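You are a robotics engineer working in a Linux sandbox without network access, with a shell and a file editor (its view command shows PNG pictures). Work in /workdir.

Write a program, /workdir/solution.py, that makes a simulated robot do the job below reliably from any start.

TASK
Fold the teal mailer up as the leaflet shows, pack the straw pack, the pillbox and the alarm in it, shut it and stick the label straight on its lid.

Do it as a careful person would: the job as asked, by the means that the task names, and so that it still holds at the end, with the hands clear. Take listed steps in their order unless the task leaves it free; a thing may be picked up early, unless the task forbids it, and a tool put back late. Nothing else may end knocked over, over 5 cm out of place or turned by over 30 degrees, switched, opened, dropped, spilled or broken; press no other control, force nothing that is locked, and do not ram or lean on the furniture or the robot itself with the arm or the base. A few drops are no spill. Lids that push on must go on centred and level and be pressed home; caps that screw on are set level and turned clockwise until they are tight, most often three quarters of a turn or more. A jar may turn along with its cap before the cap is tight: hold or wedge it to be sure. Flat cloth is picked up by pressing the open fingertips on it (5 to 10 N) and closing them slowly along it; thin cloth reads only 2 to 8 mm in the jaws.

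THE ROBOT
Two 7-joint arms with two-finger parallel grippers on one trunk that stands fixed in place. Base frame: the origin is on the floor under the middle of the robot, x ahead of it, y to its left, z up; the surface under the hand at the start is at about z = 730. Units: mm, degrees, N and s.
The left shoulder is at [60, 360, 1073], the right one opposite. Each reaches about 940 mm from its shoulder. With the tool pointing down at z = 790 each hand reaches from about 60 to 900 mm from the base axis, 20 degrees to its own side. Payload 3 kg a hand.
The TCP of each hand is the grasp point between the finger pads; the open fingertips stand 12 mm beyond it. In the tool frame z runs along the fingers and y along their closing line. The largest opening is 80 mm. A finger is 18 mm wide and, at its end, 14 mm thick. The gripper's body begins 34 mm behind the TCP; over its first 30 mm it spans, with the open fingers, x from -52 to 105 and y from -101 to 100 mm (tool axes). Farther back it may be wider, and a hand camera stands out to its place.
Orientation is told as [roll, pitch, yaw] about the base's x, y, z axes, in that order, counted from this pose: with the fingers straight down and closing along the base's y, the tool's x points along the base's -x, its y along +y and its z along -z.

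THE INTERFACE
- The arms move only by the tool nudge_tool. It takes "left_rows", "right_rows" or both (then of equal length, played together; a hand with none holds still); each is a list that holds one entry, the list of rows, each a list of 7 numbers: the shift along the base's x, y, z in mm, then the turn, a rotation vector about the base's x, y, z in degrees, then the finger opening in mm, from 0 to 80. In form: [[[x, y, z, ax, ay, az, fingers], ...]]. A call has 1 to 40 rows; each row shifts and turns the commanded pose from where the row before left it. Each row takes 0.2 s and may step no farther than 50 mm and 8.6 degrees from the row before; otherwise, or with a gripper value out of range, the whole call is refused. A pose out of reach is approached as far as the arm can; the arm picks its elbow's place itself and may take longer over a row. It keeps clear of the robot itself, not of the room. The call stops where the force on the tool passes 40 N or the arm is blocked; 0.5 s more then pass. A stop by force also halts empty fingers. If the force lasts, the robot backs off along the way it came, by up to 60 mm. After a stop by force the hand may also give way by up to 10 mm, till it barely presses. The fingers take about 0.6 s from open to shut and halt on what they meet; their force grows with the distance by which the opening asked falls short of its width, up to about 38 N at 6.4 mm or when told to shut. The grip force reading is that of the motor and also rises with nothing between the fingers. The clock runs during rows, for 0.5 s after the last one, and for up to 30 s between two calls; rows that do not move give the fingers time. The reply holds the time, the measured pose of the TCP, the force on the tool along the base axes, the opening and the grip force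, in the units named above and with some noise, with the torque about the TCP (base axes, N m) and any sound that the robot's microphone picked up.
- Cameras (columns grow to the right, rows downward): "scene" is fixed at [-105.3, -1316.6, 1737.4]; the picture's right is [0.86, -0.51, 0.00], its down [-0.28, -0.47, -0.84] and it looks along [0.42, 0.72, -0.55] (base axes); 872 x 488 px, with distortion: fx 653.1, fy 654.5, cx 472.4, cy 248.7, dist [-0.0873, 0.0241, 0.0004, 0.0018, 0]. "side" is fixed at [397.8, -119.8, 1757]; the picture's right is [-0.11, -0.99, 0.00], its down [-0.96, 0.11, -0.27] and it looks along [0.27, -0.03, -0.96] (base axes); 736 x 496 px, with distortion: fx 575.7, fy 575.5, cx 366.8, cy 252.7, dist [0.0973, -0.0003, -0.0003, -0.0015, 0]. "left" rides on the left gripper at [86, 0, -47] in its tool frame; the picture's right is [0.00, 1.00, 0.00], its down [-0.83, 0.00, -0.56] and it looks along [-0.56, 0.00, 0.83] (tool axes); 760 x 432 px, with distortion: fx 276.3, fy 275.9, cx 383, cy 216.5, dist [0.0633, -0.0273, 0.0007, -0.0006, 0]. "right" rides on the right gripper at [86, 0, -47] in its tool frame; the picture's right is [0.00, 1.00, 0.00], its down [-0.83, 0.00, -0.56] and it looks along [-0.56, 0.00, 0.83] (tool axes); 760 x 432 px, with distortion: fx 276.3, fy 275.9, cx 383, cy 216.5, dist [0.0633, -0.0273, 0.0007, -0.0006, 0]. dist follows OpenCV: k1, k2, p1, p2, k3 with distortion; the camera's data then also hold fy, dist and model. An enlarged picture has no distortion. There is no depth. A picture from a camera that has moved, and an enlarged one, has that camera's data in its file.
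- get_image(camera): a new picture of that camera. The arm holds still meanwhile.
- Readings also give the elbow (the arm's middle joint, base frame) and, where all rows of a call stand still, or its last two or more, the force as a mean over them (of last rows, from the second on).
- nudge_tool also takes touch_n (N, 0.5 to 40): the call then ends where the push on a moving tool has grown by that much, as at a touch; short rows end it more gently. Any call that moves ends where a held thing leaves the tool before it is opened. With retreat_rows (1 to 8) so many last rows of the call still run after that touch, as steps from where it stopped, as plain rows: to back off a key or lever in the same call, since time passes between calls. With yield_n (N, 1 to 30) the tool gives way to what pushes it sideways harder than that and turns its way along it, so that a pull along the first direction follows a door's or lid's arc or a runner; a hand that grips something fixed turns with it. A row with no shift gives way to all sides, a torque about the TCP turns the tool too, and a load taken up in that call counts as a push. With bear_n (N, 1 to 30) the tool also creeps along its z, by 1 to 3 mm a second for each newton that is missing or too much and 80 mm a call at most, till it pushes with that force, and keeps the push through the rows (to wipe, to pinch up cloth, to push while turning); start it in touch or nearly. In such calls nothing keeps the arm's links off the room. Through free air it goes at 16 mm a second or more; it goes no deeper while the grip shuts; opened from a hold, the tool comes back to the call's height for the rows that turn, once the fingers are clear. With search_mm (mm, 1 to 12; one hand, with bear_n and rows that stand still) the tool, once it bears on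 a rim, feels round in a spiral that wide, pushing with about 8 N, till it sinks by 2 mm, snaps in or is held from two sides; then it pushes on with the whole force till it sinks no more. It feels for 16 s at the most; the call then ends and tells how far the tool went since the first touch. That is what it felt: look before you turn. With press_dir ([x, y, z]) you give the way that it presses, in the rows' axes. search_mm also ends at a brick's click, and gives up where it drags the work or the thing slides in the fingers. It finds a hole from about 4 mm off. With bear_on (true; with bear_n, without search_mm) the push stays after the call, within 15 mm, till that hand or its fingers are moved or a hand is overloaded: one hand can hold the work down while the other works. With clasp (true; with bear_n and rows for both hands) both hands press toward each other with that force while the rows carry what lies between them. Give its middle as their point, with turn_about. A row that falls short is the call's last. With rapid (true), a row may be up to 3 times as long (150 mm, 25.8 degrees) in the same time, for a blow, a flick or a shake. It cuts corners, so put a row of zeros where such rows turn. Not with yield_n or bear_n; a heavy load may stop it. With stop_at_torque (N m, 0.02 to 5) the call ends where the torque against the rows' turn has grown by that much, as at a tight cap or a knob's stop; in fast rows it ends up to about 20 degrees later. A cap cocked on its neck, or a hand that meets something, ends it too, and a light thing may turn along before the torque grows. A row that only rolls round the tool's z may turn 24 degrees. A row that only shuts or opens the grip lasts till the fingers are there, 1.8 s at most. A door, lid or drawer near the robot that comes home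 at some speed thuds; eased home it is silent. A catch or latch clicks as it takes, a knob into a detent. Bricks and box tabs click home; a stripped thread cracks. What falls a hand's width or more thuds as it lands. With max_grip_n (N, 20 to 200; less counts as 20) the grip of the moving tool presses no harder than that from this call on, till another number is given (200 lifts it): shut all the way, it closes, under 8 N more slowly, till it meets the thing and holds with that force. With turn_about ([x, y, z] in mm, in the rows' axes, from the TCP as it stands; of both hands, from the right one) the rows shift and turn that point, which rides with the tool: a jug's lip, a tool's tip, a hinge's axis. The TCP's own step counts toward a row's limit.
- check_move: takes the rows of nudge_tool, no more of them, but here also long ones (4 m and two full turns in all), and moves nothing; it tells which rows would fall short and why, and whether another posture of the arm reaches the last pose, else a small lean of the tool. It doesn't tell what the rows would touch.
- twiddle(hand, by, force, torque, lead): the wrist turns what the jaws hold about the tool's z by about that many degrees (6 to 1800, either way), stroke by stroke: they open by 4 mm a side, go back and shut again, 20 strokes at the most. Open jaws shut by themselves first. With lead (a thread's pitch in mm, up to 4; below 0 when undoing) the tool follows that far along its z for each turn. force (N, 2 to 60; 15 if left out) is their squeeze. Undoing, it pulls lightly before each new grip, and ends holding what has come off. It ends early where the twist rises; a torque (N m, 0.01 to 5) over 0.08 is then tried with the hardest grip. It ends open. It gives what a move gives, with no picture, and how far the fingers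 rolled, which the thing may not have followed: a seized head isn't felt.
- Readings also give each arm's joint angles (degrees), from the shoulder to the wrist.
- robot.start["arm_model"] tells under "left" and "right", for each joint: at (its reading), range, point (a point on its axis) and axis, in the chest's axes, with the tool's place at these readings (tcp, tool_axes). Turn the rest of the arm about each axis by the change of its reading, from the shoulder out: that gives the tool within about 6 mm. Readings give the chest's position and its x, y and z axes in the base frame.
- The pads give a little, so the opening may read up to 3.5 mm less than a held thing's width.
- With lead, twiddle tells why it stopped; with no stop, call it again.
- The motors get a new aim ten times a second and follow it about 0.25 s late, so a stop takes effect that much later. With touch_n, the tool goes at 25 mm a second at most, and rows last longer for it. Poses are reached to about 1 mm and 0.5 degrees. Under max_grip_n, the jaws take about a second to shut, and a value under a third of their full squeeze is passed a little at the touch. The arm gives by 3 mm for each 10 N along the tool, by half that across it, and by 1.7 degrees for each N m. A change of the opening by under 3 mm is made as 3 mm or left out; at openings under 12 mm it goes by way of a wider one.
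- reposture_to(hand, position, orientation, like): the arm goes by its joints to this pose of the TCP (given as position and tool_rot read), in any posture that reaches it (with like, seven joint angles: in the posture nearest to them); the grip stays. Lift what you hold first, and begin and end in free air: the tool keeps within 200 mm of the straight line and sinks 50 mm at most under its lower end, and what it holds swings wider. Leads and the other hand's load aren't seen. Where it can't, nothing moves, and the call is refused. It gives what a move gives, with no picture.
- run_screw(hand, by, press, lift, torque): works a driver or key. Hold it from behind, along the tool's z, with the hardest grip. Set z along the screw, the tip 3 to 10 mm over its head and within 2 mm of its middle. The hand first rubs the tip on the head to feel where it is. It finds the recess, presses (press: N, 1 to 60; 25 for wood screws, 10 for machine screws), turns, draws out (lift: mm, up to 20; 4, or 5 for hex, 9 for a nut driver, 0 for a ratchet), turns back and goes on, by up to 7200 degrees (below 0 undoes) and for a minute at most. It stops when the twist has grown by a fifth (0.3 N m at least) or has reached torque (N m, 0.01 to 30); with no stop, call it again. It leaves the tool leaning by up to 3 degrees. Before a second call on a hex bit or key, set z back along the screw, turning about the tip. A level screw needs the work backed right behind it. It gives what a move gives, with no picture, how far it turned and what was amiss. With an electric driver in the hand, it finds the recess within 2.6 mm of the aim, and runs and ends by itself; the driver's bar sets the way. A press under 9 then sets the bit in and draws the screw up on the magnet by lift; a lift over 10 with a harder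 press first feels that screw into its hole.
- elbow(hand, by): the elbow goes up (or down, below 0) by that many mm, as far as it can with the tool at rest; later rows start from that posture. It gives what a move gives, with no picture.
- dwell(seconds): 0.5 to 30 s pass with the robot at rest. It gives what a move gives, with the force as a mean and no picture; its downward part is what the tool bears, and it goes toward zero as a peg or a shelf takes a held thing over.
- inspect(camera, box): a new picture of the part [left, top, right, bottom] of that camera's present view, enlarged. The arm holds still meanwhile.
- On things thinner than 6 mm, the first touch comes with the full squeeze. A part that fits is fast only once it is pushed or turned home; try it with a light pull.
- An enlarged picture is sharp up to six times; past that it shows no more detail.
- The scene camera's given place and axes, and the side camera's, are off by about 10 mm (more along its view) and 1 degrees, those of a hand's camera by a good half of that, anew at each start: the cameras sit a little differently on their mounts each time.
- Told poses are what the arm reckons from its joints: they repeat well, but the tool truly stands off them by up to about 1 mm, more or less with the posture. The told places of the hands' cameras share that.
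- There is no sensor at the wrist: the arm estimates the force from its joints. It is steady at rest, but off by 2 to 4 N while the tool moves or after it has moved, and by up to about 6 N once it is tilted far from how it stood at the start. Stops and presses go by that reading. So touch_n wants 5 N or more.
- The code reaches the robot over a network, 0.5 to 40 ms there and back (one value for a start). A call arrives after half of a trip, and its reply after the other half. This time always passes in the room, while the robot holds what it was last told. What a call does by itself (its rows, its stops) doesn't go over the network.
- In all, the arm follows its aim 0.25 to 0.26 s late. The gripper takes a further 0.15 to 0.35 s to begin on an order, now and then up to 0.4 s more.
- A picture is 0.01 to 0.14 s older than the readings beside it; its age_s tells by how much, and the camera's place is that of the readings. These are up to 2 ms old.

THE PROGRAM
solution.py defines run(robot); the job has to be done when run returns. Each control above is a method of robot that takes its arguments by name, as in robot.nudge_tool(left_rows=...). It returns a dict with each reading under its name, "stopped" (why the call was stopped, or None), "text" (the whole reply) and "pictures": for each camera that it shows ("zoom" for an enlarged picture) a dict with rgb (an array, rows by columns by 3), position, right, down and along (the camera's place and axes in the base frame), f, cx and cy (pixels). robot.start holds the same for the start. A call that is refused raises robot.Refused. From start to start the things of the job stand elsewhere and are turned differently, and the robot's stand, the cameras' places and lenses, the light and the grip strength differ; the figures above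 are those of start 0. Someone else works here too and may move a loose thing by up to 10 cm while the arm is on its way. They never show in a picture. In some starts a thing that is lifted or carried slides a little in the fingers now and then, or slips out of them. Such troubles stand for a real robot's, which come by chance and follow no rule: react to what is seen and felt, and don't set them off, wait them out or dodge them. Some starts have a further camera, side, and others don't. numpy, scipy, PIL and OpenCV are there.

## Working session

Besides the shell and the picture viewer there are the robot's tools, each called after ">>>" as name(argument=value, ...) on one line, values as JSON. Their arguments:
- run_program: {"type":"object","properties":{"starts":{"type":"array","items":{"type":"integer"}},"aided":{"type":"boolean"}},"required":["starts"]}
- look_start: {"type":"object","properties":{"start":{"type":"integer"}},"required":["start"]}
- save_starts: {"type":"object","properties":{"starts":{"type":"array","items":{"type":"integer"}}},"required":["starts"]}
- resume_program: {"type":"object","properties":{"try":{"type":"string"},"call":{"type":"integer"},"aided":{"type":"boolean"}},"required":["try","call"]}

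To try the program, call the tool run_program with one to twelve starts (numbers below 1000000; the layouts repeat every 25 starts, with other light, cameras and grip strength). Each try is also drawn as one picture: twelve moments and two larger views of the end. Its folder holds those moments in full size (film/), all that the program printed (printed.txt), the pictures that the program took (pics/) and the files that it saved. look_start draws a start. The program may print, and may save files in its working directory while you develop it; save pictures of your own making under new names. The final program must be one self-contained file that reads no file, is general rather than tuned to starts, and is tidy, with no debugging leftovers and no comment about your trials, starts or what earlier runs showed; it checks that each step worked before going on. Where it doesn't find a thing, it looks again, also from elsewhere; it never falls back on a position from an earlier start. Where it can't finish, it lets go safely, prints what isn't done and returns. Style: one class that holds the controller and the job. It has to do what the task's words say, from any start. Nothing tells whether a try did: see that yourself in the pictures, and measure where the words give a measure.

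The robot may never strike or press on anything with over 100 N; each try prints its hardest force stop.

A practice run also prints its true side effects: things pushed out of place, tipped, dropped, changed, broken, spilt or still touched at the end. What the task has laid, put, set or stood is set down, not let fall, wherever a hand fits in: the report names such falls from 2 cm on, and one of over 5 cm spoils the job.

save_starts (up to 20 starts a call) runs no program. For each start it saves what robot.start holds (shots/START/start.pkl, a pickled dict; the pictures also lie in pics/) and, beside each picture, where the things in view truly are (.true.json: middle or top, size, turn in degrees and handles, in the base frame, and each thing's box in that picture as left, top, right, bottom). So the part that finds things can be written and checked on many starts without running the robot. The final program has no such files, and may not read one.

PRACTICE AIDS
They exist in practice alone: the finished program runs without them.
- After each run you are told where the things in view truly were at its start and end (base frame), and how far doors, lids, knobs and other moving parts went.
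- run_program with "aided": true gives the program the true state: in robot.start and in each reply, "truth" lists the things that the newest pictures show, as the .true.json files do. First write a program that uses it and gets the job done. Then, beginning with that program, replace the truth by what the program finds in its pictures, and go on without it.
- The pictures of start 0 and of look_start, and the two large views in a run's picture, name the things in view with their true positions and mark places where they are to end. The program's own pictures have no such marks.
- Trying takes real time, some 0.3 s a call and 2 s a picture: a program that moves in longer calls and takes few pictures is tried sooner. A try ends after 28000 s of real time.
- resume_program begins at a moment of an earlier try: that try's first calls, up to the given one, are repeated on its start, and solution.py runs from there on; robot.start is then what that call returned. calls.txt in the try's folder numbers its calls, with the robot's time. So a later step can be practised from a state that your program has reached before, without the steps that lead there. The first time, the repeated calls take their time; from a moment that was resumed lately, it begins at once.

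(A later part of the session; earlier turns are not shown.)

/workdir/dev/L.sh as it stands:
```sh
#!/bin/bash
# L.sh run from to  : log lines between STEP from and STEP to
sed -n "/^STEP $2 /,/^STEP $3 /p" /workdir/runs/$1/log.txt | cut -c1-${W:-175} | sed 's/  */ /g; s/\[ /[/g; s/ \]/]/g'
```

>>> run_program(starts=[19,217,208,206,223,213,209,211], aided=true)

```text
start 19: the program ran to its end; ended at 1184 s after 539 calls; force stops 1, the hardest at 40 N; side effects: none; picture: runs/087_start19/film.png
truly, at the start (base frame, mm): teal mailer middle [475.0, -145.0, 731.0], turned -88.0 degrees; straw pack middle [620.0, 138.0, 738.0], turned 83.0 degrees; teal mailer inside top [479.0, -145.0, 733.0], turned -88.0 degrees; pillbox middle [767.0, 230.0, 738.0], turned 57.0 degrees; alarm middle [470.0, 303.0, 737.0], turned 95.0 degrees; label middle [548.0, -455.0, 805.0], turned -95.0 degrees; label feeder middle [591.0, -459.0, 767.0], turned -95.0 degrees; teal mailer right back ear middle [561.0, -255.0, 731.0], turned to 0.0 degrees (shut 90.0, open 0.0); teal mailer right lid wing middle [643.0, -244.0, 731.0], turned to 0.0 degrees (shut 90.0, open 0.0); teal mailer left inner wall middle [467.0, 48.0, 731.0], turned to -0.0 degrees (shut 90.0, open 0.0); teal mailer right inner wall middle [483.0, -339.0, 731.0], turned to -0.0 degrees (shut 90.0, open 0.0); teal mailer right wall top middle [481.0, -305.0, 731.0], turned to -0.0 degrees (shut 90.0, open 0.0); teal mailer right outer wall middle [480.0, -270.0, 731.0], turned to -0.0 degrees (shut 90.0, open 0.0); teal mailer left wall top middle [468.0, 14.0, 731.0], turned to -0.0 degrees (shut 90.0, open 0.0); teal mailer back wall middle [558.0, -142.0, 731.0], turned to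 -0.0 degrees (shut 90.0, open 0.0); teal mailer lid middle [639.0, -139.0, 731.0], turned to -0.0 degrees (shut 90.0, open 0.0)
truly, at the end (base frame, mm): teal mailer middle [479.0, -4.0, 731.0], turned -90.0 degrees; straw pack middle [484.0, -4.0, 741.0], turned 90.0 degrees; teal mailer inside top [483.0, -4.0, 733.0], turned -90.0 degrees; pillbox middle [483.0, -2.0, 757.0], turned 91.0 degrees; alarm middle [482.0, -1.0, 772.0], turned 90.0 degrees; label middle [545.0, -166.0, 731.0], turned -57.0 degrees; teal mailer left wall top middle [478.0, 87.0, 794.0], turned to 91.3 degrees (shut 90.0, open 0.0); teal mailer right wall top middle [479.0, -94.0, 794.0], turned to 93.7 degrees (shut 90.0, open 0.0); teal mailer left lid wing middle [480.0, 78.0, 769.0], turned to 91.2 degrees (shut 90.0, open 0.0); teal mailer right lid wing middle [481.0, -84.0, 769.0], turned to 93.9 degrees (shut 90.0, open 0.0); teal mailer left outer wall middle [478.0, 90.0, 763.0], turned to 89.6 degrees (shut 90.0, open 0.0); teal mailer right outer wall middle [479.0, -97.0, 763.0], turned to 89.6 degrees (shut 90.0, open 0.0); teal mailer left inner wall middle [478.0, 83.0, 764.0], turned to 88.0 degrees (shut 90.0, open 0.0); teal mailer right inner wall middle [479.0, -90.0, 763.0], turned to 85.6 degrees (shut 90.0, open 0.0); teal mailer left front ear middle [449.0, 86.0, 762.0], turned to 89.4 degrees (shut 90.0, open 0.0); teal mailer right front ear middle [450.0, -94.0, 762.0], turned to 89.4 degrees (shut 90.0, open 0.0)
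truly, parts that move: teal mailer right back ear turns from 90 (shut) to 0 (open) degrees: 0 at the start, -11.4 to 150.7 on the way, 89.5 at the end; teal mailer right lid wing turns from 90 (shut) to 0 (open) degrees: 0 at the start, 0 to 157.6 on the way, 93.9 at the end; teal mailer left inner wall turns from 90 (shut) to 0 (open) degrees: -0 at the start, -0 to 111.3 on the way, 88 at the end; teal mailer right inner wall turns from 90 (shut) to 0 (open) degrees: -0 at the start, -0 to 118.7 on the way, 85.6 at the end; teal mailer right wall top turns from 90 (shut) to 0 (open) degrees: -0 at the start, -0 to 94 on the way, 93.7 at the end; teal mailer right outer wall turns from 90 (shut) to 0 (open) degrees: -0 at the start, -0.1 to 90.4 on the way, 89.6 at the end; teal mailer left wall top turns from 90 (shut) to 0 (open) degrees: -0 at the start, -0 to 97 on the way, 91.3 at the end; teal mailer back wall turns from 90 (shut) to 0 (open) degrees: -0 at the start, -0 to 147 on the way, 91 at the end
Interrupted: stopped in row 9 (right hand): the force on the tool passed its limit at 40 N (the readings are from after the stop); the commanded pose is now the measured one
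Interrupted: right hand out of reach, approached as far as the arm can
Interrupted: right hand out of reach, approached as far as the arm can
Interrupted: right hand out of reach, approached as far as the arm can
Gave up (no success in 4 tries). Not done: stick the label on; smooth the label down.

start 217: the program ran to its end; ended at 1222 s after 563 calls; force stops 0; side effects: none; picture: runs/087_start217/film.png
truly, at the start (base frame, mm): teal mailer middle [469.0, -168.0, 731.0], turned -135.0 degrees; straw pack middle [446.0, 132.0, 738.0], turned -14.0 degrees; teal mailer inside top [472.0, -171.0, 733.0], turned -135.0 degrees; pillbox middle [647.0, 236.0, 738.0], turned 92.0 degrees; alarm middle [611.0, 102.0, 737.0], turned 12.0 degrees; label middle [529.0, -496.0, 805.0], turned -121.0 degrees; teal mailer right back ear middle [448.0, -305.0, 731.0], turned to 0.0 degrees (shut 90.0, open 0.0); teal mailer right outer wall middle [382.0, -257.0, 731.0], turned to -0.0 degrees (shut 90.0, open 0.0); teal mailer right lid wing middle [513.0, -358.0, 731.0], turned to 0.0 degrees (shut 90.0, open 0.0); teal mailer right wall top middle [357.0, -282.0, 731.0], turned to -0.0 degrees (shut 90.0, open 0.0); teal mailer back wall middle [529.0, -226.0, 731.0], turned to -0.0 degrees (shut 90.0, open 0.0); teal mailer right inner wall middle [333.0, -306.0, 731.0], turned to -0.0 degrees (shut 90.0, open 0.0); teal mailer lid middle [586.0, -283.0, 731.0], turned to -0.0 degrees (shut 90.0, open 0.0); teal mailer right front ear middle [332.0, -191.0, 731.0], turned to -0.0 degrees (shut 90.0, open 0.0); teal mailer left inner wall middle [605.0, -30.0, 731.0], turned to -0.0 degrees (shut 90.0, open 0.0); teal mailer front wall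 middle [410.0, -110.0, 731.0], turned to 0.0 degrees (shut 90.0, open 0.0)
truly, at the end (base frame, mm): teal mailer middle [480.0, -2.0, 731.0], turned -89.0 degrees; straw pack middle [485.0, -3.0, 741.0], turned 91.0 degrees; teal mailer inside top [484.0, -2.0, 733.0], turned -89.0 degrees; pillbox middle [483.0, -2.0, 757.0], turned 91.0 degrees; alarm middle [483.0, 0.0, 772.0], turned 93.0 degrees; label middle [480.0, -23.0, 794.0], turned -88.0 degrees; teal mailer left wall top middle [478.0, 88.0, 794.0], turned to 90.5 degrees (shut 90.0, open 0.0); teal mailer right wall top middle [481.0, -92.0, 794.0], turned to 93.7 degrees (shut 90.0, open 0.0); teal mailer right lid wing middle [483.0, -83.0, 769.0], turned to 93.1 degrees (shut 90.0, open 0.0); teal mailer left lid wing middle [480.0, 78.0, 769.0], turned to 94.9 degrees (shut 90.0, open 0.0); teal mailer left outer wall middle [478.0, 92.0, 763.0], turned to 89.6 degrees (shut 90.0, open 0.0); teal mailer right outer wall middle [481.0, -96.0, 763.0], turned to 89.6 degrees (shut 90.0, open 0.0); teal mailer left inner wall middle [478.0, 84.0, 764.0], turned to 88.8 degrees (shut 90.0, open 0.0); teal mailer right inner wall middle [481.0, -88.0, 763.0], turned to 85.7 degrees (shut 90.0, open 0.0); teal mailer right front ear middle [452.0, -93.0, 762.0], turned to 89.4 degrees (shut 90.0, open 0.0); teal mailer left front ear middle [449.0, 88.0, 762.0], turned to 89.4 degrees (shut 90.0, open 0.0)
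truly, parts that move: teal mailer right back ear turns from 90 (shut) to 0 (open) degrees: 0 at the start, -11.5 to 151.7 on the way, 89.5 at the end; teal mailer right outer wall turns from 90 (shut) to 0 (open) degrees: -0 at the start, -0.1 to 90.4 on the way, 89.6 at the end; teal mailer right lid wing turns from 90 (shut) to 0 (open) degrees: 0 at the start, -1.4 to 156.6 on the way, 93.1 at the end; teal mailer right wall top turns from 90 (shut) to 0 (open) degrees: -0 at the start, -0 to 94 on the way, 93.7 at the end; teal mailer back wall turns from 90 (shut) to 0 (open) degrees: -0 at the start, -0 to 147.1 on the way, 91 at the end; teal mailer right inner wall turns from 90 (shut) to 0 (open) degrees: -0 at the start, -0 to 118.3 on the way, 85.7 at the end; teal mailer lid turns from 90 (shut) to 0 (open) degrees: -0 at the start, -101.4 to 91.5 on the way, 91.5 at the end; teal mailer right front ear turns from 90 (shut) to 0 (open) degrees: -0 at the start, -21.3 to 154.4 on the way, 89.4 at the end
The mailer is folded, packed, shut and labelled.

start 208: the program ran to its end; ended at 1145 s after 534 calls; force stops 0; side effects: none; picture: runs/087_start208/film.png
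truly, at the start (base frame, mm): teal mailer middle [585.0, -21.0, 731.0], turned -127.0 degrees; straw pack middle [843.0, 367.0, 738.0], turned 17.0 degrees; teal mailer inside top [588.0, -24.0, 733.0], turned -127.0 degrees; pillbox middle [678.0, 228.0, 738.0], turned -9.0 degrees; alarm middle [682.0, 307.0, 737.0], turned 148.0 degrees; label middle [738.0, -353.0, 805.0], turned -72.0 degrees; teal mailer right wall top middle [489.0, -149.0, 731.0], turned to -0.0 degrees (shut 90.0, open 0.0); teal mailer right inner wall middle [468.0, -176.0, 731.0], turned to -0.0 degrees (shut 90.0, open 0.0); teal mailer right back ear middle [582.0, -160.0, 731.0], turned to 0.0 degrees (shut 90.0, open 0.0); teal mailer right outer wall middle [510.0, -121.0, 731.0], turned to -0.0 degrees (shut 90.0, open 0.0); teal mailer left front ear middle [588.0, 118.0, 731.0], turned to -0.0 degrees (shut 90.0, open 0.0); teal mailer right lid wing middle [653.0, -204.0, 731.0], turned to 0.0 degrees (shut 90.0, open 0.0); teal mailer right front ear middle [452.0, -62.0, 731.0], turned to -0.0 degrees (shut 90.0, open 0.0); teal mailer left inner wall middle [702.0, 133.0, 731.0], turned to -0.0 degrees (shut 90.0, open 0.0); teal mailer left wall top middle [682.0, 106.0, 731.0], turned to -0.0 degrees (shut 90.0, open 0.0); teal mailer back wall middle [651.0, -71.0, 731.0], turned to -0.0 degrees (shut 90.0, open 0.0)
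truly, at the end (base frame, mm): teal mailer middle [499.0, 56.0, 731.0], turned -90.0 degrees; straw pack middle [504.0, 56.0, 741.0], turned 91.0 degrees; teal mailer inside top [503.0, 56.0, 733.0], turned -90.0 degrees; pillbox middle [501.0, 57.0, 757.0], turned -89.0 degrees; alarm middle [501.0, 53.0, 772.0], turned 92.0 degrees; label middle [501.0, 36.0, 794.0], turned -88.0 degrees; teal mailer right wall top middle [499.0, -35.0, 794.0], turned to 93.6 degrees (shut 90.0, open 0.0); teal mailer left wall top middle [498.0, 146.0, 794.0], turned to 90.8 degrees (shut 90.0, open 0.0); teal mailer right lid wing middle [501.0, -26.0, 769.0], turned to 91.1 degrees (shut 90.0, open 0.0); teal mailer right outer wall middle [499.0, -38.0, 763.0], turned to 89.6 degrees (shut 90.0, open 0.0); teal mailer left lid wing middle [500.0, 136.0, 769.0], turned to 94.2 degrees (shut 90.0, open 0.0); teal mailer left outer wall middle [498.0, 149.0, 763.0], turned to 89.6 degrees (shut 90.0, open 0.0); teal mailer right inner wall middle [499.0, -31.0, 763.0], turned to 85.8 degrees (shut 90.0, open 0.0); teal mailer left inner wall middle [498.0, 142.0, 764.0], turned to 88.6 degrees (shut 90.0, open 0.0); teal mailer right front ear middle [470.0, -35.0, 762.0], turned to 89.4 degrees (shut 90.0, open 0.0); teal mailer right back ear middle [527.0, -34.0, 761.0], turned to 89.5 degrees (shut 90.0, open 0.0)
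truly, parts that move: teal mailer right wall top turns from 90 (shut) to 0 (open) degrees: -0 at the start, -0 to 94.3 on the way, 93.6 at the end; teal mailer right inner wall turns from 90 (shut) to 0 (open) degrees: -0 at the start, -0 to 118.9 on the way, 85.8 at the end; teal mailer right back ear turns from 90 (shut) to 0 (open) degrees: 0 at the start, -8.4 to 150.3 on the way, 89.5 at the end; teal mailer right outer wall turns from 90 (shut) to 0 (open) degrees: -0 at the start, -0.1 to 90.4 on the way, 89.6 at the end; teal mailer left front ear turns from 90 (shut) to 0 (open) degrees: -0 at the start, -17.7 to 154.7 on the way, 89.4 at the end; teal mailer right lid wing turns from 90 (shut) to 0 (open) degrees: 0 at the start, 0 to 157.4 on the way, 91.1 at the end; teal mailer right front ear turns from 90 (shut) to 0 (open) degrees: -0 at the start, -17.7 to 154.3 on the way, 89.4 at the end; teal mailer left inner wall turns from 90 (shut) to 0 (open) degrees: -0 at the start, -0 to 112.8 on the way, 88.6 at the end
The mailer is folded, packed, shut and labelled.

start 206: the program ran to its end; ended at 1238 s after 567 calls; force stops 0; side effects: none; picture: runs/087_start206/film.png
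truly, at the start (base frame, mm): teal mailer middle [420.0, -37.0, 731.0], turned -94.0 degrees; straw pack middle [598.0, 343.0, 738.0], turned -98.0 degrees; teal mailer inside top [424.0, -38.0, 733.0], turned -94.0 degrees; pillbox middle [693.0, 340.0, 738.0], turned 52.0 degrees; alarm middle [385.0, 362.0, 737.0], turned -114.0 degrees; label middle [622.0, -354.0, 805.0], turned -68.0 degrees; teal mailer left inner wall middle [432.0, 156.0, 731.0], turned to -0.0 degrees (shut 90.0, open 0.0); teal mailer right back ear middle [494.0, -155.0, 731.0], turned to 0.0 degrees (shut 90.0, open 0.0); teal mailer right lid wing middle [577.0, -153.0, 731.0], turned to 0.0 degrees (shut 90.0, open 0.0); teal mailer right outer wall middle [412.0, -162.0, 731.0], turned to -0.0 degrees (shut 90.0, open 0.0); teal mailer left wall top middle [430.0, 122.0, 731.0], turned to -0.0 degrees (shut 90.0, open 0.0); teal mailer right wall top middle [410.0, -197.0, 731.0], turned to -0.0 degrees (shut 90.0, open 0.0); teal mailer back wall middle [503.0, -43.0, 731.0], turned to -0.0 degrees (shut 90.0, open 0.0); teal mailer lid middle [584.0, -48.0, 731.0], turned to -0.0 degrees (shut 90.0, open 0.0); teal mailer right inner wall middle [408.0, -231.0, 731.0], turned to -0.0 degrees (shut 90.0, open 0.0); label feeder middle [662.0, -338.0, 767.0], turned -68.0 degrees
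truly, at the end (base frame, mm): teal mailer middle [478.0, -3.0, 731.0], turned -89.0 degrees; straw pack middle [484.0, -2.0, 741.0], turned -89.0 degrees; teal mailer inside top [482.0, -3.0, 733.0], turned -89.0 degrees; pillbox middle [482.0, -1.0, 757.0], turned 89.0 degrees; alarm middle [480.0, -3.0, 772.0], turned 92.0 degrees; label middle [478.0, -24.0, 794.0], turned -89.0 degrees; teal mailer right wall top middle [479.0, -93.0, 794.0], turned to 93.6 degrees (shut 90.0, open 0.0); teal mailer left wall top middle [477.0, 87.0, 794.0], turned to 91.1 degrees (shut 90.0, open 0.0); teal mailer right lid wing middle [481.0, -83.0, 769.0], turned to 94.0 degrees (shut 90.0, open 0.0); teal mailer left lid wing middle [479.0, 77.0, 769.0], turned to 94.0 degrees (shut 90.0, open 0.0); teal mailer right outer wall middle [479.0, -96.0, 763.0], turned to 89.6 degrees (shut 90.0, open 0.0); teal mailer left outer wall middle [477.0, 91.0, 763.0], turned to 89.6 degrees (shut 90.0, open 0.0); teal mailer right inner wall middle [479.0, -89.0, 763.0], turned to 85.7 degrees (shut 90.0, open 0.0); teal mailer left inner wall middle [477.0, 83.0, 764.0], turned to 88.3 degrees (shut 90.0, open 0.0); teal mailer right front ear middle [450.0, -93.0, 762.0], turned to 89.4 degrees (shut 90.0, open 0.0); teal mailer left front ear middle [448.0, 87.0, 762.0], turned to 89.4 degrees (shut 90.0, open 0.0)
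truly, parts that move: teal mailer left inner wall turns from 90 (shut) to 0 (open) degrees: -0 at the start, -0 to 109 on the way, 88.3 at the end; teal mailer right back ear turns from 90 (shut) to 0 (open) degrees: 0 at the start, -9 to 154.2 on the way, 89.5 at the end; teal mailer right lid wing turns from 90 (shut) to 0 (open) degrees: 0 at the start, 0 to 157.8 on the way, 94 at the end; teal mailer right outer wall turns from 90 (shut) to 0 (open) degrees: -0 at the start, -0.1 to 90.4 on the way, 89.6 at the end; teal mailer left wall top turns from 90 (shut) to 0 (open) degrees: -0 at the start, -0 to 97.4 on the way, 91.1 at the end; teal mailer right wall top turns from 90 (shut) to 0 (open) degrees: -0 at the start, -0 to 94.2 on the way, 93.6 at the end; teal mailer back wall turns from 90 (shut) to 0 (open) degrees: -0 at the start, -0 to 145.6 on the way, 91.1 at the end; teal mailer lid turns from 90 (shut) to 0 (open) degrees: -0 at the start, -100.7 to 91.5 on the way, 91.5 at the end
The mailer is folded, packed, shut and labelled.

start 223: the program ran to its end; ended at 1292 s after 616 calls; force stops 0; side effects: none; picture: runs/087_start223/film.png
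truly, at the start (base frame, mm): teal mailer middle [439.0, -27.0, 731.0], turned -69.0 degrees; straw pack middle [528.0, 374.0, 738.0], turned -150.0 degrees; teal mailer inside top [442.0, -25.0, 733.0], turned -69.0 degrees; pillbox middle [619.0, 284.0, 738.0], turned 9.0 degrees; alarm middle [478.0, 250.0, 737.0], turned -132.0 degrees; label middle [483.0, -383.0, 805.0], turned -64.0 degrees; teal mailer right lid wing middle [630.0, -65.0, 731.0], turned to 0.0 degrees (shut 90.0, open 0.0); teal mailer right back ear middle [555.0, -102.0, 731.0], turned to 0.0 degrees (shut 90.0, open 0.0); teal mailer right inner wall middle [508.0, -207.0, 731.0], turned to -0.0 degrees (shut 90.0, open 0.0); teal mailer right wall top middle [496.0, -176.0, 731.0], turned to -0.0 degrees (shut 90.0, open 0.0); teal mailer right outer wall middle [484.0, -143.0, 731.0], turned to -0.0 degrees (shut 90.0, open 0.0); label feeder middle [522.0, -364.0, 767.0], turned -64.0 degrees; teal mailer lid middle [592.0, 33.0, 731.0], turned to -0.0 degrees (shut 90.0, open 0.0); teal mailer left back ear middle [474.0, 108.0, 731.0], turned to 0.0 degrees (shut 90.0, open 0.0); teal mailer left inner wall middle [369.0, 154.0, 731.0], turned to -0.0 degrees (shut 90.0, open 0.0); teal mailer back wall middle [516.0, 3.0, 731.0], turned to -0.0 degrees (shut 90.0, open 0.0)
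truly, at the end (base frame, mm): teal mailer middle [480.0, 0.0, 731.0], turned -89.0 degrees; teal mailer inside top [484.0, 0.0, 733.0], turned -89.0 degrees; pillbox middle [485.0, -5.0, 757.0], turned -89.0 degrees; alarm middle [482.0, 2.0, 772.0], turned -88.0 degrees; label middle [481.0, -21.0, 794.0], turned -88.0 degrees; teal mailer right wall top middle [482.0, -91.0, 794.0], turned to 93.8 degrees (shut 90.0, open 0.0); teal mailer left wall top middle [479.0, 90.0, 794.0], turned to 91.0 degrees (shut 90.0, open 0.0); teal mailer right lid wing middle [483.0, -82.0, 769.0], turned to 92.0 degrees (shut 90.0, open 0.0); teal mailer left lid wing middle [481.0, 80.0, 769.0], turned to 93.3 degrees (shut 90.0, open 0.0); teal mailer right outer wall middle [482.0, -94.0, 763.0], turned to 89.6 degrees (shut 90.0, open 0.0); teal mailer left outer wall middle [479.0, 93.0, 763.0], turned to 89.6 degrees (shut 90.0, open 0.0); teal mailer right inner wall middle [482.0, -87.0, 763.0], turned to 85.6 degrees (shut 90.0, open 0.0); teal mailer left inner wall middle [479.0, 86.0, 764.0], turned to 88.4 degrees (shut 90.0, open 0.0); teal mailer right front ear middle [452.0, -91.0, 762.0], turned to 89.4 degrees (shut 90.0, open 0.0); teal mailer left front ear middle [450.0, 89.0, 762.0], turned to 89.4 degrees (shut 90.0, open 0.0); teal mailer right back ear middle [510.0, -90.0, 761.0], turned to 89.5 degrees (shut 90.0, open 0.0)
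truly, parts that move: teal mailer right lid wing turns from 90 (shut) to 0 (open) degrees: 0 at the start, 0 to 155.6 on the way, 92 at the end; teal mailer right back ear turns from 90 (shut) to 0 (open) degrees: 0 at the start, -9.7 to 148 on the way, 89.5 at the end; teal mailer right inner wall turns from 90 (shut) to 0 (open) degrees: -0 at the start, -0 to 118 on the way, 85.6 at the end; teal mailer right wall top turns from 90 (shut) to 0 (open) degrees: -0 at the start, -0 to 94 on the way, 93.8 at the end; teal mailer right outer wall turns from 90 (shut) to 0 (open) degrees: -0 at the start, -0.1 to 90.5 on the way, 89.6 at the end; teal mailer lid turns from 90 (shut) to 0 (open) degrees: -0 at the start, -100.8 to 91.5 on the way, 91.5 at the end; teal mailer left back ear turns from 90 (shut) to 0 (open) degrees: 0 at the start, -22.8 to 149.9 on the way, 89.5 at the end; teal mailer left inner wall turns from 90 (shut) to 0 (open) degrees: -0 at the start, -0 to 110.4 on the way, 88.4 at the end
Interrupted: the item slipped out of the fingers
The mailer is folded, packed, shut and labelled.

start 213: the program ran to its end; ended at 1209 s after 553 calls; force stops 0; side effects: none; picture: runs/087_start213/film.png
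truly, at the start (base frame, mm): teal mailer middle [496.0, 11.0, 731.0], turned -124.0 degrees; straw pack middle [755.0, 403.0, 738.0], turned 114.0 degrees; teal mailer inside top [499.0, 9.0, 733.0], turned -124.0 degrees; pillbox middle [619.0, 270.0, 738.0], turned -148.0 degrees; alarm middle [588.0, 453.0, 737.0], turned -144.0 degrees; label middle [709.0, -368.0, 805.0], turned -95.0 degrees; teal mailer right outer wall middle [426.0, -92.0, 731.0], turned to -0.0 degrees (shut 90.0, open 0.0); teal mailer right back ear middle [500.0, -128.0, 731.0], turned to 0.0 degrees (shut 90.0, open 0.0); teal mailer back wall middle [565.0, -36.0, 731.0], turned to -0.0 degrees (shut 90.0, open 0.0); teal mailer right wall top middle [406.0, -121.0, 731.0], turned to -0.0 degrees (shut 90.0, open 0.0); teal mailer right front ear middle [365.0, -36.0, 731.0], turned to -0.0 degrees (shut 90.0, open 0.0); teal mailer front wall middle [428.0, 58.0, 731.0], turned to 0.0 degrees (shut 90.0, open 0.0); teal mailer right inner wall middle [387.0, -149.0, 731.0], turned to -0.0 degrees (shut 90.0, open 0.0); teal mailer right lid wing middle [573.0, -168.0, 731.0], turned to 0.0 degrees (shut 90.0, open 0.0); teal mailer lid middle [632.0, -82.0, 731.0], turned to -0.0 degrees (shut 90.0, open 0.0); teal mailer left back ear middle [627.0, 58.0, 731.0], turned to 0.0 degrees (shut 90.0, open 0.0)
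truly, at the end (base frame, mm): teal mailer middle [479.0, -4.0, 731.0], turned -89.0 degrees; straw pack middle [484.0, -4.0, 741.0], turned 90.0 degrees; teal mailer inside top [483.0, -4.0, 733.0], turned -89.0 degrees; pillbox middle [483.0, -5.0, 757.0], turned -90.0 degrees; label middle [483.0, -22.0, 794.0], turned -89.0 degrees; teal mailer right wall top middle [480.0, -94.0, 794.0], turned to 93.6 degrees (shut 90.0, open 0.0); teal mailer left wall top middle [478.0, 86.0, 794.0], turned to 91.1 degrees (shut 90.0, open 0.0); teal mailer right lid wing middle [481.0, -86.0, 769.0], turned to 90.4 degrees (shut 90.0, open 0.0); teal mailer left lid wing middle [480.0, 78.0, 769.0], turned to 90.6 degrees (shut 90.0, open 0.0); teal mailer right outer wall middle [480.0, -97.0, 763.0], turned to 89.6 degrees (shut 90.0, open 0.0); teal mailer left outer wall middle [478.0, 90.0, 763.0], turned to 89.6 degrees (shut 90.0, open 0.0); teal mailer left inner wall middle [478.0, 83.0, 764.0], turned to 88.3 degrees (shut 90.0, open 0.0); teal mailer right inner wall middle [480.0, -90.0, 763.0], turned to 85.7 degrees (shut 90.0, open 0.0); teal mailer right front ear middle [450.0, -94.0, 762.0], turned to 89.4 degrees (shut 90.0, open 0.0); teal mailer left front ear middle [449.0, 86.0, 762.0], turned to 89.4 degrees (shut 90.0, open 0.0); teal mailer left back ear middle [506.0, 87.0, 761.0], turned to 89.5 degrees (shut 90.0, open 0.0)
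truly, parts that move: teal mailer right outer wall turns from 90 (shut) to 0 (open) degrees: -0 at the start, -0.1 to 90.4 on the way, 89.6 at the end; teal mailer right back ear turns from 90 (shut) to 0 (open) degrees: 0 at the start, -9.9 to 149.3 on the way, 89.5 at the end; teal mailer back wall turns from 90 (shut) to 0 (open) degrees: -0 at the start, -0 to 146.3 on the way, 91.1 at the end; teal mailer right wall top turns from 90 (shut) to 0 (open) degrees: -0 at the start, -0 to 93.9 on the way, 93.6 at the end; teal mailer right front ear turns from 90 (shut) to 0 (open) degrees: -0 at the start, -22.1 to 155 on the way, 89.4 at the end; teal mailer front wall turns from 90 (shut) to 0 (open) degrees: 0 at the start, -0.1 to 144.4 on the way, 89.3 at the end; teal mailer right inner wall turns from 90 (shut) to 0 (open) degrees: -0 at the start, -0 to 118.8 on the way, 85.7 at the end; teal mailer right lid wing turns from 90 (shut) to 0 (open) degrees: 0 at the start, 0 to 157.8 on the way, 90.4 at the end
The mailer is folded, packed, shut and labelled.

start 209: the program ran to its end; ended at 402 s after 260 calls; force stops 0; side effects: none; picture: runs/087_start209/film.png
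truly, at the start (base frame, mm): teal mailer middle [492.0, -24.0, 731.0], turned -67.0 degrees; straw pack middle [633.0, 275.0, 738.0], turned 94.0 degrees; teal mailer inside top [496.0, -22.0, 733.0], turned -67.0 degrees; pillbox middle [470.0, 439.0, 738.0], turned -133.0 degrees; alarm middle [411.0, 276.0, 737.0], turned 27.0 degrees; label middle [570.0, -351.0, 805.0], turned -102.0 degrees; teal mailer left inner wall middle [416.0, 155.0, 731.0], turned to -0.0 degrees (shut 90.0, open 0.0); teal mailer left wall top middle [430.0, 123.0, 731.0], turned to -0.0 degrees (shut 90.0, open 0.0); teal mailer left back ear middle [523.0, 112.0, 731.0], turned to 0.0 degrees (shut 90.0, open 0.0); teal mailer right outer wall middle [541.0, -139.0, 731.0], turned to -0.0 degrees (shut 90.0, open 0.0); teal mailer right wall top middle [555.0, -171.0, 731.0], turned to -0.0 degrees (shut 90.0, open 0.0); teal mailer left lid wing middle [602.0, 137.0, 731.0], turned to 0.0 degrees (shut 90.0, open 0.0); teal mailer right inner wall middle [568.0, -202.0, 731.0], turned to -0.0 degrees (shut 90.0, open 0.0); teal mailer right front ear middle [461.0, -159.0, 731.0], turned to -0.0 degrees (shut 90.0, open 0.0); teal mailer left outer wall middle [443.0, 91.0, 731.0], turned to -0.0 degrees (shut 90.0, open 0.0); teal mailer right back ear middle [611.0, -95.0, 731.0], turned to 0.0 degrees (shut 90.0, open 0.0)
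truly, at the end (base frame, mm): teal mailer middle [492.0, -24.0, 731.0], turned -67.0 degrees; straw pack middle [633.0, 275.0, 738.0], turned 94.0 degrees; teal mailer inside top [496.0, -22.0, 733.0], turned -67.0 degrees; pillbox middle [470.0, 439.0, 738.0], turned -133.0 degrees; alarm middle [411.0, 276.0, 737.0], turned 27.0 degrees; label middle [570.0, -351.0, 805.0], turned -102.0 degrees; teal mailer left back ear middle [523.0, 112.0, 731.0], turned to 0.0 degrees (shut 90.0, open 0.0); teal mailer right front ear middle [461.0, -159.0, 731.0], turned to -0.0 degrees (shut 90.0, open 0.0); teal mailer left wall top middle [430.0, 123.0, 731.0], turned to -0.0 degrees (shut 90.0, open 0.0); teal mailer right wall top middle [555.0, -171.0, 731.0], turned to -0.0 degrees (shut 90.0, open 0.0); teal mailer left outer wall middle [443.0, 91.0, 731.0], turned to -0.0 degrees (shut 90.0, open 0.0); teal mailer left inner wall middle [416.0, 155.0, 731.0], turned to -0.0 degrees (shut 90.0, open 0.0); teal mailer right outer wall middle [541.0, -139.0, 731.0], turned to -0.0 degrees (shut 90.0, open 0.0); teal mailer right inner wall middle [568.0, -202.0, 731.0], turned to -0.0 degrees (shut 90.0, open 0.0); teal mailer left lid wing middle [602.0, 137.0, 731.0], turned to 0.0 degrees (shut 90.0, open 0.0); teal mailer left front ear middle [373.0, 48.0, 731.0], turned to -0.0 degrees (shut 90.0, open 0.0)
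truly, parts that move: teal mailer left inner wall turns from 90 (shut) to 0 (open) degrees: -0 at the start, -0 to -0 on the way, -0 at the end; teal mailer left wall top turns from 90 (shut) to 0 (open) degrees: -0 at the start, -0 to -0 on the way, -0 at the end; teal mailer left back ear turns from 90 (shut) to 0 (open) degrees: 0 at the start, 0 to 0 on the way, 0 at the end; teal mailer right outer wall turns from 90 (shut) to 0 (open) degrees: -0 at the start, -0 to -0 on the way, -0 at the end; teal mailer right wall top turns from 90 (shut) to 0 (open) degrees: -0 at the start, -0 to -0 on the way, -0 at the end; teal mailer left lid wing turns from 90 (shut) to 0 (open) degrees: 0 at the start, 0 to 0 on the way, 0 at the end; teal mailer right inner wall turns from 90 (shut) to 0 (open) degrees: -0 at the start, -0 to -0 on the way, -0 at the end; teal mailer right front ear turns from 90 (shut) to 0 (open) degrees: -0 at the start, -0 to -0 on the way, -0 at the end
Interrupted: the pillbox could not be made out
Interrupted: the pillbox could not be made out
Interrupted: the pillbox could not be made out
Interrupted: the pillbox could not be made out
Gave up (no success in 4 tries). Not done: make room; raise the front wall; raise the back wall; fold in the right back ear; fold in the right front ear; fold in the left back ear; fold in the left front ear; roll the right side over; roll the left side over; fold the tuck flap; fold the right wing; fold the left wing; pack the straw pack; pack the pillbox; pack the alarm; raise the lid; shut the lid; stick the label on; smooth the label down.

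start 211: the program ran to its end; ended at 1168 s after 542 calls; force stops 0; side effects: none; picture: runs/087_start211/film.png
truly, at the start (base frame, mm): teal mailer middle [584.0, -30.0, 731.0], turned -89.0 degrees; straw pack middle [722.0, 229.0, 738.0], turned 163.0 degrees; teal mailer inside top [588.0, -30.0, 733.0], turned -89.0 degrees; pillbox middle [552.0, 312.0, 738.0], turned 36.0 degrees; alarm middle [846.0, 254.0, 737.0], turned -127.0 degrees; label middle [789.0, -319.0, 805.0], turned -95.0 degrees; teal mailer right inner wall middle [588.0, -224.0, 731.0], turned to -0.0 degrees (shut 90.0, open 0.0); teal mailer right wall top middle [587.0, -190.0, 731.0], turned to -0.0 degrees (shut 90.0, open 0.0); teal mailer right outer wall middle [587.0, -155.0, 731.0], turned to -0.0 degrees (shut 90.0, open 0.0); teal mailer right back ear middle [668.0, -141.0, 731.0], turned to 0.0 degrees (shut 90.0, open 0.0); teal mailer left inner wall middle [581.0, 164.0, 731.0], turned to -0.0 degrees (shut 90.0, open 0.0); teal mailer right front ear middle [505.0, -144.0, 731.0], turned to -0.0 degrees (shut 90.0, open 0.0); teal mailer left wall top middle [581.0, 130.0, 731.0], turned to -0.0 degrees (shut 90.0, open 0.0); teal mailer right lid wing middle [751.0, -132.0, 731.0], turned to 0.0 degrees (shut 90.0, open 0.0); teal mailer left front ear middle [501.0, 81.0, 731.0], turned to -0.0 degrees (shut 90.0, open 0.0); teal mailer left outer wall middle [582.0, 95.0, 731.0], turned to -0.0 degrees (shut 90.0, open 0.0)
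truly, at the end (base frame, mm): teal mailer middle [501.0, 55.0, 731.0], turned -90.0 degrees; straw pack middle [506.0, 56.0, 741.0], turned 90.0 degrees; teal mailer inside top [505.0, 55.0, 733.0], turned -90.0 degrees; pillbox middle [504.0, 54.0, 757.0], turned 90.0 degrees; alarm middle [503.0, 57.0, 772.0], turned -90.0 degrees; label middle [503.0, 36.0, 794.0], turned -90.0 degrees; teal mailer left wall top middle [500.0, 145.0, 794.0], turned to 91.0 degrees (shut 90.0, open 0.0); teal mailer right wall top middle [501.0, -35.0, 794.0], turned to 93.6 degrees (shut 90.0, open 0.0); teal mailer left lid wing middle [502.0, 136.0, 769.0], turned to 92.4 degrees (shut 90.0, open 0.0); teal mailer right lid wing middle [503.0, -26.0, 769.0], turned to 94.0 degrees (shut 90.0, open 0.0); teal mailer left outer wall middle [500.0, 148.0, 763.0], turned to 89.6 degrees (shut 90.0, open 0.0); teal mailer right outer wall middle [501.0, -39.0, 763.0], turned to 89.6 degrees (shut 90.0, open 0.0); teal mailer left inner wall middle [500.0, 141.0, 764.0], turned to 88.4 degrees (shut 90.0, open 0.0); teal mailer right inner wall middle [501.0, -32.0, 763.0], turned to 85.7 degrees (shut 90.0, open 0.0); teal mailer right front ear middle [472.0, -35.0, 762.0], turned to 89.4 degrees (shut 90.0, open 0.0); teal mailer left front ear middle [471.0, 145.0, 762.0], turned to 89.4 degrees (shut 90.0, open 0.0)
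truly, parts that move: teal mailer right inner wall turns from 90 (shut) to 0 (open) degrees: -0 at the start, -0 to 118.3 on the way, 85.7 at the end; teal mailer right wall top turns from 90 (shut) to 0 (open) degrees: -0 at the start, -0 to 93.8 on the way, 93.6 at the end; teal mailer right outer wall turns from 90 (shut) to 0 (open) degrees: -0 at the start, -0.1 to 90.4 on the way, 89.6 at the end; teal mailer right back ear turns from 90 (shut) to 0 (open) degrees: 0 at the start, -12.3 to 149.4 on the way, 89.5 at the end; teal mailer left inner wall turns from 90 (shut) to 0 (open) degrees: -0 at the start, -0 to 106.8 on the way, 88.4 at the end; teal mailer right front ear turns from 90 (shut) to 0 (open) degrees: -0 at the start, -16.8 to 155.6 on the way, 89.4 at the end; teal mailer left wall top turns from 90 (shut) to 0 (open) degrees: -0 at the start, -0 to 97.7 on the way, 91 at the end; teal mailer right lid wing turns from 90 (shut) to 0 (open) degrees: 0 at the start, 0 to 157.9 on the way, 94 at the end
The mailer is folded, packed, shut and labelled.
```

```bash
cd /workdir; python dev/tally.py 087; W=200 dev/L.sh 087_start19 18 20; head -40 runs/087_start209/log.txt | cut -c1-200
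```

```text
087_start19 err [-0.4 -0.5  0. ] 5:bw,rfe | 7:bw,lfe | 18:l,l,l,l I4 F2 S3 FAILED
087_start206 err [0.8 0.3 0. ] 5:bw,rfe | 7:bw,lfe
087_start208 err [0.6 0.  0. ] 5:bw,rfe | 7:bw,lfe
087_start209 err [-0.3 -0.3  0.1] 1:I4 FAILED
087_start211 err [0.9 0.4 0.3] 5:bw,rfe | 7:bw,lfe
087_start213 err [-1.   0.  -0.1] 5:bw,rfe | 7:bw,lfe
087_start217 err [-0.   0.   0.1] 5:bw,rfe | 7:bw,lfe
087_start223 err [-1.1 -0.2  0.1] 5:bw,rfe | 7:bw,lfe | 13:I1
STEP 18 stick the label on call 499 t 1109.6
 find label 1 [549.2 -454.8 -94.] err [1.2 0.2 1.]
 STOP call 505 stopped in row 9 (right hand): the force on the tool passed its limit at 40 N (the readings are from after the stop); the commande
 INTERRUPTED stopped in row 9 (right hand): the force on the tool passed its limit at 40 N (the readings are from ['lay_label:2177', 'peel_label:2158', 'move:1078']
 at c505 r[450 50 88] e[0 0 0] F[-4 2 4] g0/38 [-0.4 -0.4 0.1] 
 look c508 t1129 [479.1 -3.8 -89.6] err [-0.3 -0.6 -0.1] share 0.93 fw 90/89 bw 90/91 *l 127/92 *tf 89/88 riw 90/86 rlw 97/94 llw 96/91 cpu 1
 label None (array([167.9, -42.3, 215.]), np.float64(-2.4032217955148667), 91, [902.0, 987.0])
 find label 1 None err None
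 find label 4 None err None
 find label 4 [968. -691. -185.] err [457. -493. -5.]
 SHORT call 527 right row 19 (row 19: the arm is stretched; short by 21.0 mm and 3.0 degrees)
 INTERRUPTED right hand out of reach, approached as far as the arm can ['lay_label:2177', 'peel_label:2148', 'travel:1258', 'move:1078']
 at c527 r[532 365 204] e[0 0 0] F[-3 0 0] g0/31 [-0.4 -0.5 0.] llw 91 l 92 
 look c530 t1162 [479.1 -4.2 -89.6] err [-0.7 -0.6 -0.1] share 0.89 fw 90/89 bw 90/91 *l 120/92 *tf 90/88 riw 90/86 rlw 98/94 llw 96/91 cpu 1
 label None (array([162.3, 64.8, 1.]), np.float64(32.61370993453494), 3, [730.0, 733.0])
 SHORT call 531 right row 19 (row 19: the arm is stretched; short by 22.0 mm and 3.0 degrees)
 INTERRUPTED right hand out of reach, approached as far as the arm can ['lay_label:2177', 'peel_label:2148', 'travel:1258', 'move:1078']
 at c531 r[532 365 205] e[0 0 0] F[-3 -1 0] g0/31 [-0.8 -0.5 0.] llw 91 l 92 
 look c534 t1173 [479.2 -4. -89.6] err [-0.5 -0.7 -0.1] share 0.85 fw 90/89 bw 91/91 *l 90/92 *tf 92/88 riw 90/86 rlw 98/94 llw 96/91 cpu 1
 label None (array([162.5, 64.6, 1.]), np.float64(32.59138968184112), 3, [730.0, 733.0])
 SHORT call 535 right row 19 (row 19: the arm is stretched; short by 23.0 mm and 3.0 degrees)
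 INTERRUPTED right hand out of reach, approached as far as the arm can ['lay_label:2177', 'peel_label:2148', 'travel:1258', 'move:1078']
 at c535 r[530 366 205] e[0 0 0] F[-2 -1 -1] g0/31 [-0.6 -0.6 0.] llw 91 tf 88 
 look c538 t1182 [479.1 -3.8 -89.7] err [-0.3 -0.5 0.] share 0.89 fw 90/89 bw 91/91 *l 89/92 *tf 94/88 riw 90/86 rlw 98/94 llw 96/91 cpu 1
 label None (array([162.6, 65.1, 1.]), np.float64(32.6947009217273), 3, [730.0, 733.0])
FAILED stick the label on RuntimeError('no success in 4 tries')
END call 539 t 1184.2 real 1973
STEP 0 find the things call 0 t 0.0
      find straw pack 8 [635.  274.5  94. ] err [ 2.  -0.5  0. ]
      find pillbox 8 [470. 437.  48.] err [ 0. -2.  1.]
      find alarm 8 [411.2 274.   27.5] err [ 0.2 -2.   0.5]
      find label 8 [ 570.5 -352.  -102.8] err [ 0.5 -1.  -0.8]
STEP 1 make room call 13 t 14.6
   plan edge 336.0 584.0 leaflet [ 762.  -44. -106.] blank [493.1 -24.3 -67.1] wall [406. -20. -90.] tray [500  60 -90] lid [480   0 -90]
   look c16 t43 [492.8 -23.9 -67.1] err [-0.1 -0.3  0.1] share 0.99  cpu 1
      find pillbox 1 [471. 439.  46.] err [ 1.  0. -1.]
      find pillbox 1 None err None
      find pillbox 4 [469.  436.5  47. ] err [-1.  -2.5  0. ]
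      find pillbox 1 [470.5 438.   46.5] err [ 0.5 -1.  -0.5]
      find pillbox 1 None err None
      find pillbox 4 [470. 436.  49.] err [ 0. -3.  2.]
      find pillbox 1 [470. 438.  45.] err [ 0. -1. -2.]
      find pillbox 1 None err None
      find pillbox 4 [468.  435.8  47. ] err [-2.  -3.2  0. ]
      find pillbox 1 [470.5 438.   45.5] err [ 0.5 -1.  -1.5]
      find pillbox 1 None err None
      find pillbox 4 [469.  434.5  48. ] err [-1.  -4.5  1. ]
   INTERRUPTED the pillbox could not be made out ['park:1839', 'pick_up:1791', 'reach_for:1787']
      at c72 [-0.1 -0.3  0.1]   
   look c75 t134 [492.7 -24.3 -67.1] err [-0.4 -0.1  0.1] share 1.00  cpu 1
      find pillbox 1 [470. 438.  48.] err [ 0. -1.  1.]
      find pillbox 1 None err None
      find pillbox 4 [468. 434.  47.] err [-2. -5.  0.]
      find pillbox 1 [470.  438.5  47.5] err [ 0.  -0.5  0.5]
      find pillbox 1 None err None
      find pillbox 4 [470.  435.8  49. ] err [ 0.  -3.2  2. ]
      find pillbox 1 [470. 439.  47.] err [0. 0. 0.]
      find pillbox 1 None err None
      find pillbox 4 [468.  435.5  48. ] err [-2.  -3.5  1. ]
      find pillbox 1 [470. 438.  46.] err [ 0. -1. -1.]
      find pillbox 1 None err None
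      find pillbox 4 [468.  435.2  47. ] err [-2.  -3.8  0. ]
   INTERRUPTED the pillbox could not be made out ['park:1839', 'pick_up:1791', 'reach_for:1787']
      at c133 [-0.4 -0.1  0.1]   
   look c136 t222 [492.9 -24.3 -67.1] err [-0.4 -0.3  0.1] share 1.00  cpu 1
      find pillbox 1 [470.  438.2  47. ] err [ 0.  -0.8  0. ]
      find pillbox 1 None err None
```

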